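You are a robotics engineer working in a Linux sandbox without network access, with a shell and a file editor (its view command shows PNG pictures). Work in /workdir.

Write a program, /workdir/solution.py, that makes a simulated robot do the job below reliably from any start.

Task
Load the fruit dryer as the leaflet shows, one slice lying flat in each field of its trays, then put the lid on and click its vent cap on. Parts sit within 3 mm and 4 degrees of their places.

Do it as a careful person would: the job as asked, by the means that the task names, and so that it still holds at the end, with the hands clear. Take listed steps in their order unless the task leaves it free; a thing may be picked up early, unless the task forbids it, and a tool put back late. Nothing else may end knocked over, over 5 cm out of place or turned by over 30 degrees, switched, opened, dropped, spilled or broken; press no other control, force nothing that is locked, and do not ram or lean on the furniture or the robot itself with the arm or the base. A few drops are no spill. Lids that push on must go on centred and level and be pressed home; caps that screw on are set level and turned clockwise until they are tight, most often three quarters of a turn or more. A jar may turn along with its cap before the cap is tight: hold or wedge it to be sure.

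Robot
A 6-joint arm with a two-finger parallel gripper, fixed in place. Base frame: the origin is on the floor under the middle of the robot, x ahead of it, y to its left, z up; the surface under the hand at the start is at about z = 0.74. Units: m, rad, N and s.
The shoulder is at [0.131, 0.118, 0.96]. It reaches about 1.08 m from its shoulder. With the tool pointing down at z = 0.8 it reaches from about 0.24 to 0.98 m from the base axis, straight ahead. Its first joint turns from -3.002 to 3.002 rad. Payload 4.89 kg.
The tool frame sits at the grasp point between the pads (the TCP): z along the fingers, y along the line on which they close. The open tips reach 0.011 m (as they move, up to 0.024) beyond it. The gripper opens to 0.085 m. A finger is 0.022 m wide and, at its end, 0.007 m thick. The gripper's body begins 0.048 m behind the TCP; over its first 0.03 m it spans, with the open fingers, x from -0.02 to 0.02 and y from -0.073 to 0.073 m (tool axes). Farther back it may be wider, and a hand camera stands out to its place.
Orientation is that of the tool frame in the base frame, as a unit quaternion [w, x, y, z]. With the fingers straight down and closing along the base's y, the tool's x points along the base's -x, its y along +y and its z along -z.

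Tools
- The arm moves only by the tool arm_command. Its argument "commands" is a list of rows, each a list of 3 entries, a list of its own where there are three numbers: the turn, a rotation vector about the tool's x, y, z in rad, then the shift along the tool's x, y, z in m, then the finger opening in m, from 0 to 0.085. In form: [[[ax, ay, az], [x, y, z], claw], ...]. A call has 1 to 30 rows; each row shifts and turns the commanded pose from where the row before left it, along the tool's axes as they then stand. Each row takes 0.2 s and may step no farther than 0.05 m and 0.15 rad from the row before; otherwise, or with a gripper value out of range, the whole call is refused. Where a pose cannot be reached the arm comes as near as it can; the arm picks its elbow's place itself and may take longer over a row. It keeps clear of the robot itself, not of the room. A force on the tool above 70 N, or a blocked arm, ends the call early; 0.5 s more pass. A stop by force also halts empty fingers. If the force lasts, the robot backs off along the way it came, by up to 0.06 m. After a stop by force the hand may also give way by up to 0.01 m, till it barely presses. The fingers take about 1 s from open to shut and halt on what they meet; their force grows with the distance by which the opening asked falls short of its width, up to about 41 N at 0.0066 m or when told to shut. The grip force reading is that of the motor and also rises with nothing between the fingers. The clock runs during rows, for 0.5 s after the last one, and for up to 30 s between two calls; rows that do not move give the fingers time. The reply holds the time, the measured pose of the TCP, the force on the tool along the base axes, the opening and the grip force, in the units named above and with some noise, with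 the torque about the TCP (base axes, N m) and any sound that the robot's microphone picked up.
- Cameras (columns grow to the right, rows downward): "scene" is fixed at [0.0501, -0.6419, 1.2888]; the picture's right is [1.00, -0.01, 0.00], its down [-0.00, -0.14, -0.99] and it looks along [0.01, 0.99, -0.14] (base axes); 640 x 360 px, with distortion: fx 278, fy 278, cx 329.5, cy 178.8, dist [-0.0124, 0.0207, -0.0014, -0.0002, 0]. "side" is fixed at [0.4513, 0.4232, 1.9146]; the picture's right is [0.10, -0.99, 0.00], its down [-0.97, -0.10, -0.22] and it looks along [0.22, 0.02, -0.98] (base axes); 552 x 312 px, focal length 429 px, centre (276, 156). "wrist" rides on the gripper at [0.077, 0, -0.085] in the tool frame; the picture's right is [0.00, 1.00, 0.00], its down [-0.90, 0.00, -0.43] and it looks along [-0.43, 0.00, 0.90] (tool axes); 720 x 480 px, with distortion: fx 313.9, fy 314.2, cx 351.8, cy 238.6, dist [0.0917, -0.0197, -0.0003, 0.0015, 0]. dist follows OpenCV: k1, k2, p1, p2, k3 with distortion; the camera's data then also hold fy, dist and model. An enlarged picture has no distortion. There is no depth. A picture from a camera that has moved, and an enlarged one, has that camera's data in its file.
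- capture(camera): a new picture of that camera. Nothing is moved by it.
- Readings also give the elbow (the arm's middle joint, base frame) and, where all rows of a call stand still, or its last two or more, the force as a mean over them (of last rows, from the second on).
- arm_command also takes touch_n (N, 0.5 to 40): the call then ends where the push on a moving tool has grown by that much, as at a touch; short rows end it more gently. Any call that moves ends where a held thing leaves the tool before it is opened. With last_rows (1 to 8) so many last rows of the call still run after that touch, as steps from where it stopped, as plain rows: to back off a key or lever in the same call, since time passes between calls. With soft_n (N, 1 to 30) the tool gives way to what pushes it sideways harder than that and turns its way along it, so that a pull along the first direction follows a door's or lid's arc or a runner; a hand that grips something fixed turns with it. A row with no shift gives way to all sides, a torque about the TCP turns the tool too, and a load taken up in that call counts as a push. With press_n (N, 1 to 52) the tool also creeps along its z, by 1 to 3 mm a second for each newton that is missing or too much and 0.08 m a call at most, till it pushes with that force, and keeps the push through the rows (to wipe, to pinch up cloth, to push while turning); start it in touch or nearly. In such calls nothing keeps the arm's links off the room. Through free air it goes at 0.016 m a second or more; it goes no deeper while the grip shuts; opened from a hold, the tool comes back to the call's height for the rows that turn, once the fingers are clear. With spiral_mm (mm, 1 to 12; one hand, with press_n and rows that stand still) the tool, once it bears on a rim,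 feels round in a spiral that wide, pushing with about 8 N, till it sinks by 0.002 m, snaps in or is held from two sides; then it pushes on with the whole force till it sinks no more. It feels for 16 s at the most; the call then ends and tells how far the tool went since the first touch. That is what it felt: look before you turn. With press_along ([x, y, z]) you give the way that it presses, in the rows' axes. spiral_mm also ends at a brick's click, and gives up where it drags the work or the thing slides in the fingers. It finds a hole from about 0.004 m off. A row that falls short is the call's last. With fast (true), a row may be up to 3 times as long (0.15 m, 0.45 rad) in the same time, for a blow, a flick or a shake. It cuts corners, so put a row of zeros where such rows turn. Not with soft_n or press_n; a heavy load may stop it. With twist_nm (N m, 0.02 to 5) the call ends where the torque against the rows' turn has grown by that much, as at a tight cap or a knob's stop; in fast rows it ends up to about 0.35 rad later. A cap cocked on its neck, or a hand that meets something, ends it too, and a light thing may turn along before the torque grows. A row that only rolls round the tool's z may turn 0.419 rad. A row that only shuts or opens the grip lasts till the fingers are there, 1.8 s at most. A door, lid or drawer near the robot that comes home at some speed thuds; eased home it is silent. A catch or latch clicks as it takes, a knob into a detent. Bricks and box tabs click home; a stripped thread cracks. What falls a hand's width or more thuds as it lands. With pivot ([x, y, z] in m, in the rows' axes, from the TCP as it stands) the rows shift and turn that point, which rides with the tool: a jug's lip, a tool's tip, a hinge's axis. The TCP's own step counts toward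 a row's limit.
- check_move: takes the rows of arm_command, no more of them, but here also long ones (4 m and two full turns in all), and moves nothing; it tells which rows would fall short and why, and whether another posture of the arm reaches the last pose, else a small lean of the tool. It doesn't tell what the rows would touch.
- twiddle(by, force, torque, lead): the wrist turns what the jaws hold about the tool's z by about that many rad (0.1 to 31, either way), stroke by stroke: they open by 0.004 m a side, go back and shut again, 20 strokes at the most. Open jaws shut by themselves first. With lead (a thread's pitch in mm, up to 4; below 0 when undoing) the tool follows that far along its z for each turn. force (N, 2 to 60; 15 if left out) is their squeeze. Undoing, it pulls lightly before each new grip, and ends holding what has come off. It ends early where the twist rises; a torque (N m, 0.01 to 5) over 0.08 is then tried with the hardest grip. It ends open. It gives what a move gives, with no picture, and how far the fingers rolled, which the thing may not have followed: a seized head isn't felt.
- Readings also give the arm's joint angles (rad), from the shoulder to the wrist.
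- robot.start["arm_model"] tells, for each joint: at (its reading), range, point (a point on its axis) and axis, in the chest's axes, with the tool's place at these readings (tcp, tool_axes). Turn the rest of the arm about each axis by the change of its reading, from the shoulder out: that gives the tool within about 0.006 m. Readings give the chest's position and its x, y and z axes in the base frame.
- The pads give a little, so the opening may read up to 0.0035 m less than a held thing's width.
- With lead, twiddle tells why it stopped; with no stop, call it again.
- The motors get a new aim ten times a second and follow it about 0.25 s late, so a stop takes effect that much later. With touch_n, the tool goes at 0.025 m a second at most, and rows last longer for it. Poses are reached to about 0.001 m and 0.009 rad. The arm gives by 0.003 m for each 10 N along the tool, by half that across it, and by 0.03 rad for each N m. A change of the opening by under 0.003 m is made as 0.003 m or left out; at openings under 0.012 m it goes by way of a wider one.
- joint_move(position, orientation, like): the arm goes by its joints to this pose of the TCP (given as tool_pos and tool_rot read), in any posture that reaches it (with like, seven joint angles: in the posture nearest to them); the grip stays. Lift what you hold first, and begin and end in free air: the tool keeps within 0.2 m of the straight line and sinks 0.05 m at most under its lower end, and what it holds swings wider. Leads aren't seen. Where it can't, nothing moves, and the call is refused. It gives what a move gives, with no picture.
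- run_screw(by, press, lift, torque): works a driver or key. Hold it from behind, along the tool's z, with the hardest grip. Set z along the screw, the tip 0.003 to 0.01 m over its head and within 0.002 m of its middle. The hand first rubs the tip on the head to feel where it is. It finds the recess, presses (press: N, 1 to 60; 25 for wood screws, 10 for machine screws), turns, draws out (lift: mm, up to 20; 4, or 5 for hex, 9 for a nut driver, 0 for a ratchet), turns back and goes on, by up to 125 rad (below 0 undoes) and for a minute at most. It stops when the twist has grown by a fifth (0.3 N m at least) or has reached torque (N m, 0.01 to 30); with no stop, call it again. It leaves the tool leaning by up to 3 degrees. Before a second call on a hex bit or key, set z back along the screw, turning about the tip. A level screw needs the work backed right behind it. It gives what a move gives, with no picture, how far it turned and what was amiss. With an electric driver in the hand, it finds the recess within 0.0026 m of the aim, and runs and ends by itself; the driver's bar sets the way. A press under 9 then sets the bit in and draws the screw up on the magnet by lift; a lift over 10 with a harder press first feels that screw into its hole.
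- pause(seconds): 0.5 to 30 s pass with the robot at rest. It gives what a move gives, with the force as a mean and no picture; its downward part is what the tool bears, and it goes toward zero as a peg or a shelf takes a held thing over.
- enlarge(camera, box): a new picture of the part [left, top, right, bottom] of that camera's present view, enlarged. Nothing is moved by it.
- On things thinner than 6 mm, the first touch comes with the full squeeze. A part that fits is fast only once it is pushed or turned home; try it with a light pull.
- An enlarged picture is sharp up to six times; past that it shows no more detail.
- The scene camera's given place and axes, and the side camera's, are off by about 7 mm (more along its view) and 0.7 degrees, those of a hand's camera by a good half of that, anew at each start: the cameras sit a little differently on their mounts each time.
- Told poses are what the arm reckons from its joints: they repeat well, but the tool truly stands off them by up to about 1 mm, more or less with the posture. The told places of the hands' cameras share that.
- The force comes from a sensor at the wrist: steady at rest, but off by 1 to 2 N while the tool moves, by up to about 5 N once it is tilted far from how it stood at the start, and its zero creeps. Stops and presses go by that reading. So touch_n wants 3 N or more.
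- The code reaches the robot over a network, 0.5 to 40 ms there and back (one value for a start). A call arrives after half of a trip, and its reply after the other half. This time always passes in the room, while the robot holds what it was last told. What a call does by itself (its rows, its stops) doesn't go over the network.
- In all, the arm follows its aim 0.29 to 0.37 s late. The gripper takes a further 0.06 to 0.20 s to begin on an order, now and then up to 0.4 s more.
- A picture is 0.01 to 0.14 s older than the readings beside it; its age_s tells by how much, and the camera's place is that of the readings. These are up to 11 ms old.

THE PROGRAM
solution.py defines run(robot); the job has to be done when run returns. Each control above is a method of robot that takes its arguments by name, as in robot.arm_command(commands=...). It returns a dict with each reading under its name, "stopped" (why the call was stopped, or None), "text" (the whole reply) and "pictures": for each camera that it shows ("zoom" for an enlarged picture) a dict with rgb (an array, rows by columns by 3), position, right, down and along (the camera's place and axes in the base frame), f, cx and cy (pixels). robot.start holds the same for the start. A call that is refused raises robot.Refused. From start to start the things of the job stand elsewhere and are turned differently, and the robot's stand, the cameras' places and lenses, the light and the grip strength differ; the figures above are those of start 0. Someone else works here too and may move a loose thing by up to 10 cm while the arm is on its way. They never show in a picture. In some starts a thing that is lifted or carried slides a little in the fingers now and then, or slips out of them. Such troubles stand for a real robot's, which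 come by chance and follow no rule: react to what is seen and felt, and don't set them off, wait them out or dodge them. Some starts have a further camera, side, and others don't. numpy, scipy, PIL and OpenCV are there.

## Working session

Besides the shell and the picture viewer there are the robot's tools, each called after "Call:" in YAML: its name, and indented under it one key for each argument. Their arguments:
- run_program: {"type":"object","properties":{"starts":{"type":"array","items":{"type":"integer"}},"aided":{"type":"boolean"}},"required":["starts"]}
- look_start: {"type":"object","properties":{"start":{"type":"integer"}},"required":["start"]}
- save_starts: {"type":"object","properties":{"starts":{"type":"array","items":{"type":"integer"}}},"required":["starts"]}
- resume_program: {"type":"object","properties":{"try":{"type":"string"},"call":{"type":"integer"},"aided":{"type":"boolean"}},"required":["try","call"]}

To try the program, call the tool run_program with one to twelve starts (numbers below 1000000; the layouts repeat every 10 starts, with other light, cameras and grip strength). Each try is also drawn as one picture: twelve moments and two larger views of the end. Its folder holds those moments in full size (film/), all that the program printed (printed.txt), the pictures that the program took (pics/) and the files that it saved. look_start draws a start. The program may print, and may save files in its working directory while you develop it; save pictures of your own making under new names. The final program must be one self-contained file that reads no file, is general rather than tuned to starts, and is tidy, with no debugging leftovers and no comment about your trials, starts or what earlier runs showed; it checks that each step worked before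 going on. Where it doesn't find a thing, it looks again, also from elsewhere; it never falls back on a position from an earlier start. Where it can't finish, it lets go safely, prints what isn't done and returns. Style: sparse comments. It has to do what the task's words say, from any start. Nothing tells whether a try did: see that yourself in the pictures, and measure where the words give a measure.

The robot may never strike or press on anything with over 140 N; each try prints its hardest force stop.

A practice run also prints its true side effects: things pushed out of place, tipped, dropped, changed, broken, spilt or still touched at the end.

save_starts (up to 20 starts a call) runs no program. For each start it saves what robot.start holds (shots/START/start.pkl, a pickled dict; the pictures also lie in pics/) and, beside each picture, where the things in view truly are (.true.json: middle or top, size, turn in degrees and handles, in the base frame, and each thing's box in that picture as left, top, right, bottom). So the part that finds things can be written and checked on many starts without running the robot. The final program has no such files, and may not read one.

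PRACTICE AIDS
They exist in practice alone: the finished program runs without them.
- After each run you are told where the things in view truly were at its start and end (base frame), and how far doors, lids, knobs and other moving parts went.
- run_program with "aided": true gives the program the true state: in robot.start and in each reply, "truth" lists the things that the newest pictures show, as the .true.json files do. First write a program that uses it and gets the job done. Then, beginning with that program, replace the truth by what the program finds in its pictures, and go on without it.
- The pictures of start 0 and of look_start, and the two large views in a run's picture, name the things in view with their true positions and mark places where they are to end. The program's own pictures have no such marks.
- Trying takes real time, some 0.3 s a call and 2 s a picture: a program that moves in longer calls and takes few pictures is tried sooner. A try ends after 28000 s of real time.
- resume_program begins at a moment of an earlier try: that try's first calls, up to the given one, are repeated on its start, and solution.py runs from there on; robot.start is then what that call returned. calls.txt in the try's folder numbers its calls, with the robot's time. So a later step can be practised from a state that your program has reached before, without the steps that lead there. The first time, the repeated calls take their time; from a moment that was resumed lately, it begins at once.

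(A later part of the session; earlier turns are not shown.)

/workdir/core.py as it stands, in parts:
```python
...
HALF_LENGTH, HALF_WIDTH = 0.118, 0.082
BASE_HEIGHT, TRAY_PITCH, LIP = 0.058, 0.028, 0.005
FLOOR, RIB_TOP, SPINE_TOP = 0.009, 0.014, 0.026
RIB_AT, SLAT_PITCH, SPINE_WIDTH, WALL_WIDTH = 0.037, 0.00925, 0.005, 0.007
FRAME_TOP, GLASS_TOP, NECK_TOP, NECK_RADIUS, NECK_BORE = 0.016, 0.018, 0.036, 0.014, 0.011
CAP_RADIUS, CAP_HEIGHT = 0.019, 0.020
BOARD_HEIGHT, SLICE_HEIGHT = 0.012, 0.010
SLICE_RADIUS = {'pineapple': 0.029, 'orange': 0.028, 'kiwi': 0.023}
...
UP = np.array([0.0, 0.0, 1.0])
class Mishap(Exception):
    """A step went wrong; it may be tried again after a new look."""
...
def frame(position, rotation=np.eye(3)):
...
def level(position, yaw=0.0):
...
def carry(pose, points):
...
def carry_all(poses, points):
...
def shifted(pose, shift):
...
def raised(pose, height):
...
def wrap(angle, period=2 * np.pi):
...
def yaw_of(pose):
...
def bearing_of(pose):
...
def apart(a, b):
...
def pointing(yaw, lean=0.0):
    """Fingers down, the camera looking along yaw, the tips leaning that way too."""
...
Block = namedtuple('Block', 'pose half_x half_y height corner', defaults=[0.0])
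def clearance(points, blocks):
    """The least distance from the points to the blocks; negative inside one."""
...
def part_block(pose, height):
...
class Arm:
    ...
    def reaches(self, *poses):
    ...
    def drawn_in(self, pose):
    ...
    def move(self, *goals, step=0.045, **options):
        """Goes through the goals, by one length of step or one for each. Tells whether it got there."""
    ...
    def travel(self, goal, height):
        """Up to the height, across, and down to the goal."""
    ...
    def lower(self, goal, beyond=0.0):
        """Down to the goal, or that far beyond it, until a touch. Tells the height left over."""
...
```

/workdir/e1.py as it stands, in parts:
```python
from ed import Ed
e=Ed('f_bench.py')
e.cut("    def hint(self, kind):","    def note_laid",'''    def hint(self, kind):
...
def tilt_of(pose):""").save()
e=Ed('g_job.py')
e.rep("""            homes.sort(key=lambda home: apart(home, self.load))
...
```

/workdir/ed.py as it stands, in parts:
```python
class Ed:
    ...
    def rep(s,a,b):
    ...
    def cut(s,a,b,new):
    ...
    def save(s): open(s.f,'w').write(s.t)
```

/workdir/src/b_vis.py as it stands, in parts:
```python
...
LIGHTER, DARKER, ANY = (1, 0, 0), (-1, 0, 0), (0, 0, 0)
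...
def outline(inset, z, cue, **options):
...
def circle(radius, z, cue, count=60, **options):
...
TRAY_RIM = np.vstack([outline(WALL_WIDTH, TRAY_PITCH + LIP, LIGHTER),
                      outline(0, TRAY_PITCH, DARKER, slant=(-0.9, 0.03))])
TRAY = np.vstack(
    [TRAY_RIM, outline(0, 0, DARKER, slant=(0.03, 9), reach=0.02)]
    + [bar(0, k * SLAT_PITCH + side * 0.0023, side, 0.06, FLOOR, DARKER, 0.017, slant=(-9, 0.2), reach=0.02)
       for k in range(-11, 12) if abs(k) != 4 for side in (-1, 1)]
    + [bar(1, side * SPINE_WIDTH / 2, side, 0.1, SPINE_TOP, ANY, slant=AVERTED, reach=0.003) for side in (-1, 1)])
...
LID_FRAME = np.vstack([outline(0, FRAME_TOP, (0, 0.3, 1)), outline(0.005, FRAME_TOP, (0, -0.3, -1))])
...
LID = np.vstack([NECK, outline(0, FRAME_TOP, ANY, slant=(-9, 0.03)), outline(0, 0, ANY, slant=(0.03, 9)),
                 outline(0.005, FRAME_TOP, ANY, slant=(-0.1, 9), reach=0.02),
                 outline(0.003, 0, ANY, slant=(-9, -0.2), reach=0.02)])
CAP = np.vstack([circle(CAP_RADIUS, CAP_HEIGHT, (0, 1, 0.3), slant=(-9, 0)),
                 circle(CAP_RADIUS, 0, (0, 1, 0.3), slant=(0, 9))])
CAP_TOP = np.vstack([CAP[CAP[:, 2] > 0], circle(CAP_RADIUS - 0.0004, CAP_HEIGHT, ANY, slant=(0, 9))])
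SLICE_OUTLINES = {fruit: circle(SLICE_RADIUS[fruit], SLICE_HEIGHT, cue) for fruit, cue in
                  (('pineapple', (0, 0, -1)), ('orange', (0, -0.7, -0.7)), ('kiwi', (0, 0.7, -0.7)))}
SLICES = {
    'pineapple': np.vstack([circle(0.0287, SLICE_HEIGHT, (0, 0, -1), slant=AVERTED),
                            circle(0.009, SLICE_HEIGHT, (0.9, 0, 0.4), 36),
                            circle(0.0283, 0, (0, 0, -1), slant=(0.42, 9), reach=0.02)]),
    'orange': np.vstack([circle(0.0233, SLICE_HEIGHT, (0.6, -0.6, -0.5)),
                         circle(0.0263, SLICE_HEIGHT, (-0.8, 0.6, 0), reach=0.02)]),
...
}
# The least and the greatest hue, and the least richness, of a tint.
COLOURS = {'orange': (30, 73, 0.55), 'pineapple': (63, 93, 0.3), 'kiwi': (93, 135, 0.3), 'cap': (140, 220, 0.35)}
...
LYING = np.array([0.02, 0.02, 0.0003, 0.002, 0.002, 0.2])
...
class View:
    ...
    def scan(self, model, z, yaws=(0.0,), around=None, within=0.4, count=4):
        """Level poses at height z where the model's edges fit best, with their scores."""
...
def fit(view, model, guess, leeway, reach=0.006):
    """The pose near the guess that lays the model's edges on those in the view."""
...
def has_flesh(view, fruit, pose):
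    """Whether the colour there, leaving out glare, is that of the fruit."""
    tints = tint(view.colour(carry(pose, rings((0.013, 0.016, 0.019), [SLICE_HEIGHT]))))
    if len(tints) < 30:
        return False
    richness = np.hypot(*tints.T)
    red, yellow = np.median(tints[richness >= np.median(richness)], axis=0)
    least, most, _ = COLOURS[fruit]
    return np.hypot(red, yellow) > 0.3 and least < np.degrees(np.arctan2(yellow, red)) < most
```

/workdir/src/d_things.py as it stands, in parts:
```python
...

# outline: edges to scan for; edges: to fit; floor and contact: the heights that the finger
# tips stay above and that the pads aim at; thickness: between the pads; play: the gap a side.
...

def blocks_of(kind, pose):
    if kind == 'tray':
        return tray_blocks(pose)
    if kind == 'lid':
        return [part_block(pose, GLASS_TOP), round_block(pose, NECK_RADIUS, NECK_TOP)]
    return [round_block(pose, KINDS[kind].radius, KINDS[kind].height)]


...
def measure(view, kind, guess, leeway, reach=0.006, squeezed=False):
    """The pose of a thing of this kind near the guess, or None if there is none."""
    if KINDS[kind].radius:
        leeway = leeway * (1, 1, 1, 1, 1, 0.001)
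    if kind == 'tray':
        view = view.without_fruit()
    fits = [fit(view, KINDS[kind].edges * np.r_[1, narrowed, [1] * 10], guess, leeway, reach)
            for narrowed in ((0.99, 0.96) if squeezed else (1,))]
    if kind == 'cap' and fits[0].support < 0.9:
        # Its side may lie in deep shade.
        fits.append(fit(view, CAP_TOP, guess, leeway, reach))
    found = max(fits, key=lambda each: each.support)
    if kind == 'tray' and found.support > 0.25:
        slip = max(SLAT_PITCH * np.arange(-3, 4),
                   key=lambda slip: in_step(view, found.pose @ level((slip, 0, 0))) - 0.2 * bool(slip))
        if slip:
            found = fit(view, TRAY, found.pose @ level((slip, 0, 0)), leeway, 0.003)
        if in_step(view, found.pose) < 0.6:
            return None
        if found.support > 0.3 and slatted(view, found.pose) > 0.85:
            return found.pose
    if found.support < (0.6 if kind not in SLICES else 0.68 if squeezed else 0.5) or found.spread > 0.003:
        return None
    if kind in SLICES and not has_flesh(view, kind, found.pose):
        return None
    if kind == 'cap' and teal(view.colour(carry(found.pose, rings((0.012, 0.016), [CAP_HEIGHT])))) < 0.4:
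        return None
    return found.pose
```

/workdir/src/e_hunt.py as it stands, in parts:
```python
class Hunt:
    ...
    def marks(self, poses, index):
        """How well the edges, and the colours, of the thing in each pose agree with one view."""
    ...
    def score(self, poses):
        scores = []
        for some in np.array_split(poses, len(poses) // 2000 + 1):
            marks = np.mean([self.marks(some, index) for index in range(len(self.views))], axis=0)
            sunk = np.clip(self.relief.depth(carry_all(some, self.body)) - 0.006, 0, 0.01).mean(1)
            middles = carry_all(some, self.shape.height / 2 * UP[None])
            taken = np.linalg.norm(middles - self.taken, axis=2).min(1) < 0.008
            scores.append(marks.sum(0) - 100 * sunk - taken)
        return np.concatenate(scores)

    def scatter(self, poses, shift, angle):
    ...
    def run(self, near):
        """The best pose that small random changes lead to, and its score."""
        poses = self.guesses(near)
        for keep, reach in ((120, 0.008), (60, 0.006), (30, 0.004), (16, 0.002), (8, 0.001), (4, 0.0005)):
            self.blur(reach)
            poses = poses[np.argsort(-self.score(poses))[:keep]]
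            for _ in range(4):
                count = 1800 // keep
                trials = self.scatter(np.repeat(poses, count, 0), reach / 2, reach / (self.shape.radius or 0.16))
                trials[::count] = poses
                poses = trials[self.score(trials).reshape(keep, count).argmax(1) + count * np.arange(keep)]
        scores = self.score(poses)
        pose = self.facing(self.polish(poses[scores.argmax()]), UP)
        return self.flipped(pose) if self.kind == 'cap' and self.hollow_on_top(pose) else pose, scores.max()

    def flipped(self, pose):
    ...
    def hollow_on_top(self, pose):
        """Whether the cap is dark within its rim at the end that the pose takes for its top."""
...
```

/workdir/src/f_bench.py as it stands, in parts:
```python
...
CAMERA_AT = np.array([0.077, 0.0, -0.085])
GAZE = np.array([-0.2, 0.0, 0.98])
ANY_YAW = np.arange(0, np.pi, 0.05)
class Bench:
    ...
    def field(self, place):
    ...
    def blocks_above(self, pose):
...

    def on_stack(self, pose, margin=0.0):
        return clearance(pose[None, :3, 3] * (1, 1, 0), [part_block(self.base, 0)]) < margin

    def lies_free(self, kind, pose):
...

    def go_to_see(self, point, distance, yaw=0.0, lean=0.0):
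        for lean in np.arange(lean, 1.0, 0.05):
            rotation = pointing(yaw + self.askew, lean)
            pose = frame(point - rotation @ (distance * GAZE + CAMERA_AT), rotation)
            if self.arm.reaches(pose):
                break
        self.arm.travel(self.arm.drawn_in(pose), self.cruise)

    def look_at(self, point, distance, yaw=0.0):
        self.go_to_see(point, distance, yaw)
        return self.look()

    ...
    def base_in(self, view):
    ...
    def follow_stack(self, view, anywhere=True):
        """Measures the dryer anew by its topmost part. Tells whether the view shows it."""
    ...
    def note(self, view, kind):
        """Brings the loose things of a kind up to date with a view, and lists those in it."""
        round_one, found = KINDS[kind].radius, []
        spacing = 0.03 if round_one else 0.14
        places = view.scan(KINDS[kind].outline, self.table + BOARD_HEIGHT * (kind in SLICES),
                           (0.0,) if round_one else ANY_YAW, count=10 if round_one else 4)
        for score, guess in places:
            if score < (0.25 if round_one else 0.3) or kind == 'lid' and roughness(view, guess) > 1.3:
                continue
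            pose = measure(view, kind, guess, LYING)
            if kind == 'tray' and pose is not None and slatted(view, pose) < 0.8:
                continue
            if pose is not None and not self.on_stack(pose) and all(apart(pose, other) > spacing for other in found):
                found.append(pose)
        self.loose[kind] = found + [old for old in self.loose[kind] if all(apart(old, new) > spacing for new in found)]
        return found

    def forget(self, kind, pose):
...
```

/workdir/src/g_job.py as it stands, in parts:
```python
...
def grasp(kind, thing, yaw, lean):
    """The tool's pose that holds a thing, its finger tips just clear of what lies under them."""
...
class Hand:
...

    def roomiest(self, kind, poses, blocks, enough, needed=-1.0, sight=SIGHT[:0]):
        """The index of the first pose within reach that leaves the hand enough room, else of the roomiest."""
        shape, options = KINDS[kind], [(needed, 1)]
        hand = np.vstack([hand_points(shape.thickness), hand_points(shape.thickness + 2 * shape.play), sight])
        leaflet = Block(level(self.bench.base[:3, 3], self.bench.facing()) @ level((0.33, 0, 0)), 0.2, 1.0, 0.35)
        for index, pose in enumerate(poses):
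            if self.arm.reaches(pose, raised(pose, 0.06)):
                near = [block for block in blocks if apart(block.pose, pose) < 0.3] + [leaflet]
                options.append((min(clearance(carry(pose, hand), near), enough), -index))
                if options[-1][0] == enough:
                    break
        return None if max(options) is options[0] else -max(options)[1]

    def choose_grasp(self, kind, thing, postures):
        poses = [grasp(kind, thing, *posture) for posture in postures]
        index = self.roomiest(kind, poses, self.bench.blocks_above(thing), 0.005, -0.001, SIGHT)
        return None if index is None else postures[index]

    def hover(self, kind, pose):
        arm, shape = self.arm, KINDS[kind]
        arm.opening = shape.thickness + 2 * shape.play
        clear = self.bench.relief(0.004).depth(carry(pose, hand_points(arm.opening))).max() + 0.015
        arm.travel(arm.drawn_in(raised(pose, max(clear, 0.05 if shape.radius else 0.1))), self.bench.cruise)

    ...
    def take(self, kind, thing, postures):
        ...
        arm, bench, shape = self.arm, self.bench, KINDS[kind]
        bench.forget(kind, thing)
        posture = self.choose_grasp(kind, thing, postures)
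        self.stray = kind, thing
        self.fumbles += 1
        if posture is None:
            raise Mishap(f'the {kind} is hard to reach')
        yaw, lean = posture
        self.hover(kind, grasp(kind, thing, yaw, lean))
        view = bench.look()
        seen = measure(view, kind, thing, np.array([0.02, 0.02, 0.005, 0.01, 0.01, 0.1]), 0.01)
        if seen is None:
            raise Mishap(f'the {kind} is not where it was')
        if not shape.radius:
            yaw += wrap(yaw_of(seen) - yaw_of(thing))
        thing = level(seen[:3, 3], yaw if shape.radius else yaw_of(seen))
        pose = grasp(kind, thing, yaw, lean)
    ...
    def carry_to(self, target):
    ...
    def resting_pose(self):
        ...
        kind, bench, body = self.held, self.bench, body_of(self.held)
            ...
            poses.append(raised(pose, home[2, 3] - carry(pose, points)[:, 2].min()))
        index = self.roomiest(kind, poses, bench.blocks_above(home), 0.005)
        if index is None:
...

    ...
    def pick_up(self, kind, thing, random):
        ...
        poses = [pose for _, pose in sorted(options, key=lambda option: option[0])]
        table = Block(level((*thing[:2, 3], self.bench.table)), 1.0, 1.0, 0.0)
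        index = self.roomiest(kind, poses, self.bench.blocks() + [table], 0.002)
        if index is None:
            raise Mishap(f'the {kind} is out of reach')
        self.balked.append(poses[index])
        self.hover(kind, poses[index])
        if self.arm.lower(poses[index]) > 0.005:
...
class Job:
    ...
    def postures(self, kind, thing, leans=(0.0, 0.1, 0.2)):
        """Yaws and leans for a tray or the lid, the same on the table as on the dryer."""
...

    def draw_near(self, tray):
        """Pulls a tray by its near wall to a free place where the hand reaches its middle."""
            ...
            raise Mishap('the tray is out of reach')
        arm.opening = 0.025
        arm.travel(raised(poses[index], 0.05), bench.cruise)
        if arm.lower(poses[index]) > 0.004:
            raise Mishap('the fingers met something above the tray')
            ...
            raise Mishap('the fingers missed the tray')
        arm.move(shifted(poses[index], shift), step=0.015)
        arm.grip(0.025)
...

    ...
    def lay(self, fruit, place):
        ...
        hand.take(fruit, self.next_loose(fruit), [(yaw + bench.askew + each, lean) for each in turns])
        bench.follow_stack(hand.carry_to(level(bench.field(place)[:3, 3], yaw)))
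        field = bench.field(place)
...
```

```bash
cd /workdir; python - <<'E'
from ed import Ed
e=Ed('b_vis.py')
e.rep("""CAP_TOP = np.vstack([CAP[CAP[:, 2] > 0], circle(CAP_RADIUS - 0.0004, CAP_HEIGHT, ANY, slant=(0, 9))])
""","")
e.rep("""# The least and the greatest hue""","""# The cap with its side in deep shade, and an orange slice from below.
OTHER_LOOKS = {
    'cap': np.vstack([CAP[CAP[:, 2] > 0], circle(CAP_RADIUS - 0.0004, CAP_HEIGHT, ANY, slant=(0, 9))]),
    'orange': SLICES['orange'] * np.r_[0.97, 0.97, [1] * 10],
}
# The least and the greatest hue""")
e.rep("""    return np.hypot(red, yellow) > 0.3 and least""","""    return np.hypot(red, yellow) > 0.2 and least""")
e.save()

e=Ed('d_things.py')
e.rep("""    if kind == 'cap' and fits[0].support < 0.9:
        # Its side may lie in deep shade.
        fits.append(fit(view, CAP_TOP, guess, leeway, reach))
""","""    if kind in OTHER_LOOKS and fits[0].support < 0.9:
        fits.append(fit(view, OTHER_LOOKS[kind], guess, leeway, reach))
""")
e.rep("""    if found.support < (0.6 if kind not in SLICES else 0.68 if squeezed else 0.5) or found.spread > 0.003:
""","""    if found.support < (0.68 if squeezed else KINDS[kind].support) or found.spread > 0.003:
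""")
e.cut("# outline: edges to scan","def blocks_of","""# outline: edges to scan for; edges: to fit; support: the share of them that has to be found;
# floor and contact: the heights that the finger tips stay above and that the pads aim at;
# thickness: between the pads; play: the gap a side.
Kind = namedtuple('Kind', 'outline edges support height radius floor contact thickness play')
KINDS = {
    'tray': Kind(TRAY_RIM, TRAY, 0.6, TRAY_PITCH + LIP, None, FLOOR + 0.0015, 0.019, SPINE_WIDTH, 0.012),
    'lid': Kind(LID_FRAME, LID, 0.6, GLASS_TOP, None, GLASS_TOP + 0.0005, 0.028, 2 * NECK_RADIUS, 0.009),
    'cap': Kind(CAP, CAP, 0.6, CAP_HEIGHT, CAP_RADIUS, 0.0, 0.012, 2 * CAP_RADIUS, 0.009),
    **{fruit: Kind(SLICE_OUTLINES[fruit], SLICES[fruit], 0.65 if fruit == 'pineapple' else 0.5, SLICE_HEIGHT,
                   radius, 0.0012, 0.007, 2 * radius - 0.0028, 0.0075)
       for fruit, radius in SLICE_RADIUS.items()},
}


""")
e.save()

e=Ed('e_hunt.py')
e.rep("""            middles = carry_all(some, self.shape.height / 2 * UP[None])
            taken = np.linalg.norm(middles - self.taken, axis=2).min(1) < 0.008
            scores.append(marks.sum(0) - 100 * sunk - taken)
        return np.concatenate(scores)
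""","""            scores.append(marks.sum(0) - 100 * sunk - self.is_known(some))
        return np.concatenate(scores)

    def is_known(self, poses):
        middles = carry_all(poses, self.shape.height / 2 * UP[None])
        return np.linalg.norm(middles - self.taken, axis=2).min(1) < 0.008
""")
e.rep("""        return self.flipped(pose) if self.kind == 'cap' and self.hollow_on_top(pose) else pose, scores.max()
""","""        if self.kind == 'cap' and self.hollow_on_top(pose):
            pose = self.flipped(pose)
        return pose, scores.max() - self.is_known(pose[None])[0]
""")
e.save()

e=Ed('f_bench.py')
e.cut("    def go_to_see(","    def look_at(","""    def go_to_see(self, point, distance, yaw=0.0, lean=0.0):
        \"\"\"Far out, the hand leans more, and then turns to face outward.\"\"\"
        outward = wrap(np.arctan2(point[1], point[0]) - yaw)
        for share, lean in product(np.linspace(0, 1, 6), np.arange(lean, 1.0, 0.05)):
            rotation = pointing(yaw + share * outward + self.askew, lean)
            pose = frame(point - rotation @ (distance * GAZE + CAMERA_AT), rotation)
            if self.arm.reaches(pose):
                break
        self.arm.travel(self.arm.drawn_in(pose), self.cruise)

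""")
e.rep("""            guess = view.scan(KINDS[kind].outline, self.table + rise, ANY_YAW, self.base[:3, 3], 0.16, 1)[0][1] \\
                if kind else self.base_in(view)
""","""            yaws = yaw_of(self.base) + np.arange(-12, 13) * 0.05
            guess = (view.scan(KINDS[kind].outline, self.table + rise, yaws, self.base[:3, 3], 0.16, 1)[0][1]
                     if kind else self.base_in(view))
""")
e.rep("""            if pose is not None and not self.on_stack(pose) and all(apart(pose, other) > spacing for other in found):
""","""            if pose is not None and self.in_sight(pose, view) and all(apart(pose, other) > spacing for other in found):
""")
e.rep("""    def on_stack(self, pose, margin=0.0):
        return clearance(pose[None, :3, 3] * (1, 1, 0), [part_block(self.base, 0)]) < margin
""","""    def on_stack(self, pose):
        return clearance(pose[None, :3, 3] * (1, 1, 0), [part_block(self.base, 0)]) < 0

    def in_sight(self, pose, view):
        dryer = part_block(self.base, BASE_HEIGHT + len(self.stack) * TRAY_PITCH)
        return clearance(np.linspace(pose[:3, 3], view.pose[:3, 3], 40), [dryer]) > 0
""")
e.save()

e=Ed('g_job.py')
e.rep("""    def roomiest(self, kind, poses, blocks,""","""    def roomiest(self, shape, poses, blocks,""")
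e.rep("""        shape, options = KINDS[kind], [(needed, 1)]
""","""        options = [(needed, 1)]
""")
e.rep("self.roomiest(kind, poses, self.bench.blocks_above(thing)","self.roomiest(KINDS[kind], poses, self.bench.blocks_above(thing)")
e.rep("""    def hover(self, kind, pose):
        arm, shape = self.arm, KINDS[kind]
""","""    def hover(self, shape, pose):
        arm = self.arm
""")
e.rep("self.hover(kind, grasp(","self.hover(shape, grasp(")
e.rep("self.roomiest(kind, poses, bench.blocks_above(home)","self.roomiest(KINDS[kind], poses, bench.blocks_above(home)")
e.rep("""        table = Block(level((*thing[:2, 3], self.bench.table)), 1.0, 1.0, 0.0)
        index = self.roomiest(kind, poses, self.bench.blocks() + [table], 0.002)
""","""        blocks = self.bench.blocks() + [Block(level((*thing[:2, 3], self.bench.table)), 1.0, 1.0, 0.0)]
        index = self.roomiest(shape, poses, blocks, 0.002, 0.001)
        if index is None:
            shape = shape._replace(play=shape.play / 2)
            index = self.roomiest(shape, poses, blocks, 0.002)
""")
e.rep("self.hover(kind, poses[index])","self.hover(shape, poses[index])")
e.rep("""        bench.follow_stack(hand.carry_to(level(bench.field(place)[:3, 3], yaw)))""","""        bench.follow_stack(hand.carry_to(level(bench.field(place)[:3, 3], yaw)), anywhere=False)""")
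e.cut("    def draw_near(","        arm.opening = 0.025","""    def way_near(self, tray, blocks):
        \"\"\"Two shifts, one after the other, that bring a tray to where the hand reaches its middle.\"\"\"
        rim = carry(tray, outline(0, 0, ANY)[::3, :3])
        shifts = [np.array([x, y, 0]) for x, y in product(np.arange(-0.3, 0.1, 0.01), repeat=2)]
        for shift in sorted(shifts, key=np.linalg.norm):
            goal = shifted(tray, shift)
            if any(self.arm.reaches(raised(grasp('tray', goal, *posture), 0.13))
                   for posture in self.postures('tray', goal, [0])):
                for corner in (shift / 2, shift * (1, 0, 0), shift * (0, 1, 0)):
                    way = np.vstack([np.linspace(shift, corner, 8), np.linspace(corner, 0, 8)])
                    if all(clearance(rim + step, blocks) > min(0.2 * np.linalg.norm(step) - 0.002, 0.008)
                           for step in way):
                        return corner, shift
        raise Mishap('there is no room to draw the tray near')

    def wall_grasp(self, tray, shifts, blocks):
        \"\"\"The tool's pose on a wall of a tray, within reach after each of the shifts too.\"\"\"
        along, across = HALF_LENGTH - WALL_WIDTH / 2, HALF_WIDTH - WALL_WIDTH / 2
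        spots = [(x, y, 0) for x, y in product((0.06, -0.06, 0.085, -0.085), (across, -across))]
        spots += [(x, y, np.pi / 2) for x, y in product((along, -along), (0.04, -0.04))]
        poses = [grasp('tray', tray @ level((x, y, 0.002)), yaw_of(tray) + yaw + side, sign * lean)
                 for lean, sign, (x, y, yaw), side in product(np.arange(0, 0.7, 0.15), (1, -1), spots, (0, np.pi))]
        poses = [pose for pose in poses if all(self.arm.reaches(shifted(pose, shift)) for shift in shifts)]
        index = self.hand.roomiest(KINDS['tray'], poses, blocks, 0.005, 0.0)
        if index is None:
            raise Mishap('the tray is out of reach')
        return poses[index]

    def draw_near(self, tray):
        \"\"\"Pulls a tray by a wall to a free place where the hand reaches its middle.\"\"\"
        arm, bench = self.arm, self.bench
        seen = measure(bench.look_at(tray[:3, 3], 0.3, bearing_of(tray)), 'tray', tray, LYING, 0.01)
        bench.forget('tray', tray)
        self.hand.stray = 'tray', tray
        if seen is None:
            raise Mishap('the tray is not where it was')
        blocks = bench.blocks_above(seen)
        shifts = self.way_near(seen, blocks)
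        pose, goal = self.wall_grasp(seen, shifts, blocks), shifted(seen, shifts[-1])
""")
e.rep("""        arm.travel(raised(poses[index], 0.05), bench.cruise)
        if arm.lower(poses[index]) > 0.004:""","""        arm.travel(raised(pose, 0.05), bench.cruise)
        if arm.lower(pose) > 0.004:""")
e.rep("arm.move(shifted(poses[index], shift), step=0.015)","arm.move(*(shifted(pose, shift) for shift in shifts), step=0.015)")
e.save()
E
grep -n "on_stack(" src/*.py; python build.py dbg.py x_drop.py
for d in runs/02[2356]_start*; do echo -n "${d#runs/} "; grep -m1 "> take  cap" $d/log.txt | cut -c1-45; done | sort -t'_' -k2 | awk '{print $1,$5,$6}' | tr '\n' ';'
```

```text
src/f_bench.py:50:    def on_stack(self, pose):
src/f_bench.py:218:                if score > 0.25 and self.on_stack(guess):
src/g_job.py:323:        if bench.on_stack(thing):
022_start0 [0.5594 0.8658;026_start1 [0.5722 0.8868;023_start12 [0.6026 0.8860;025_start12 [0.6029 0.8864;025_start13 [0.5729 0.8856;026_start13 take cap;025_start15 [0.6210 0.8746;022_start3 [0.5724 0.8856;022_start4 [0.5655 0.8864;026_start5 [0.6223 0.8758;025_start6 [0.5796 0.8977;023_start6 [0.5796 0.8977;022_start6 take cap;025_start7 [0.5497 0.8829;023_start7 [0.5498 0.8830;026_start8 [0.6039 0.8735;023_start9 [0.5927 0.8990;
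```

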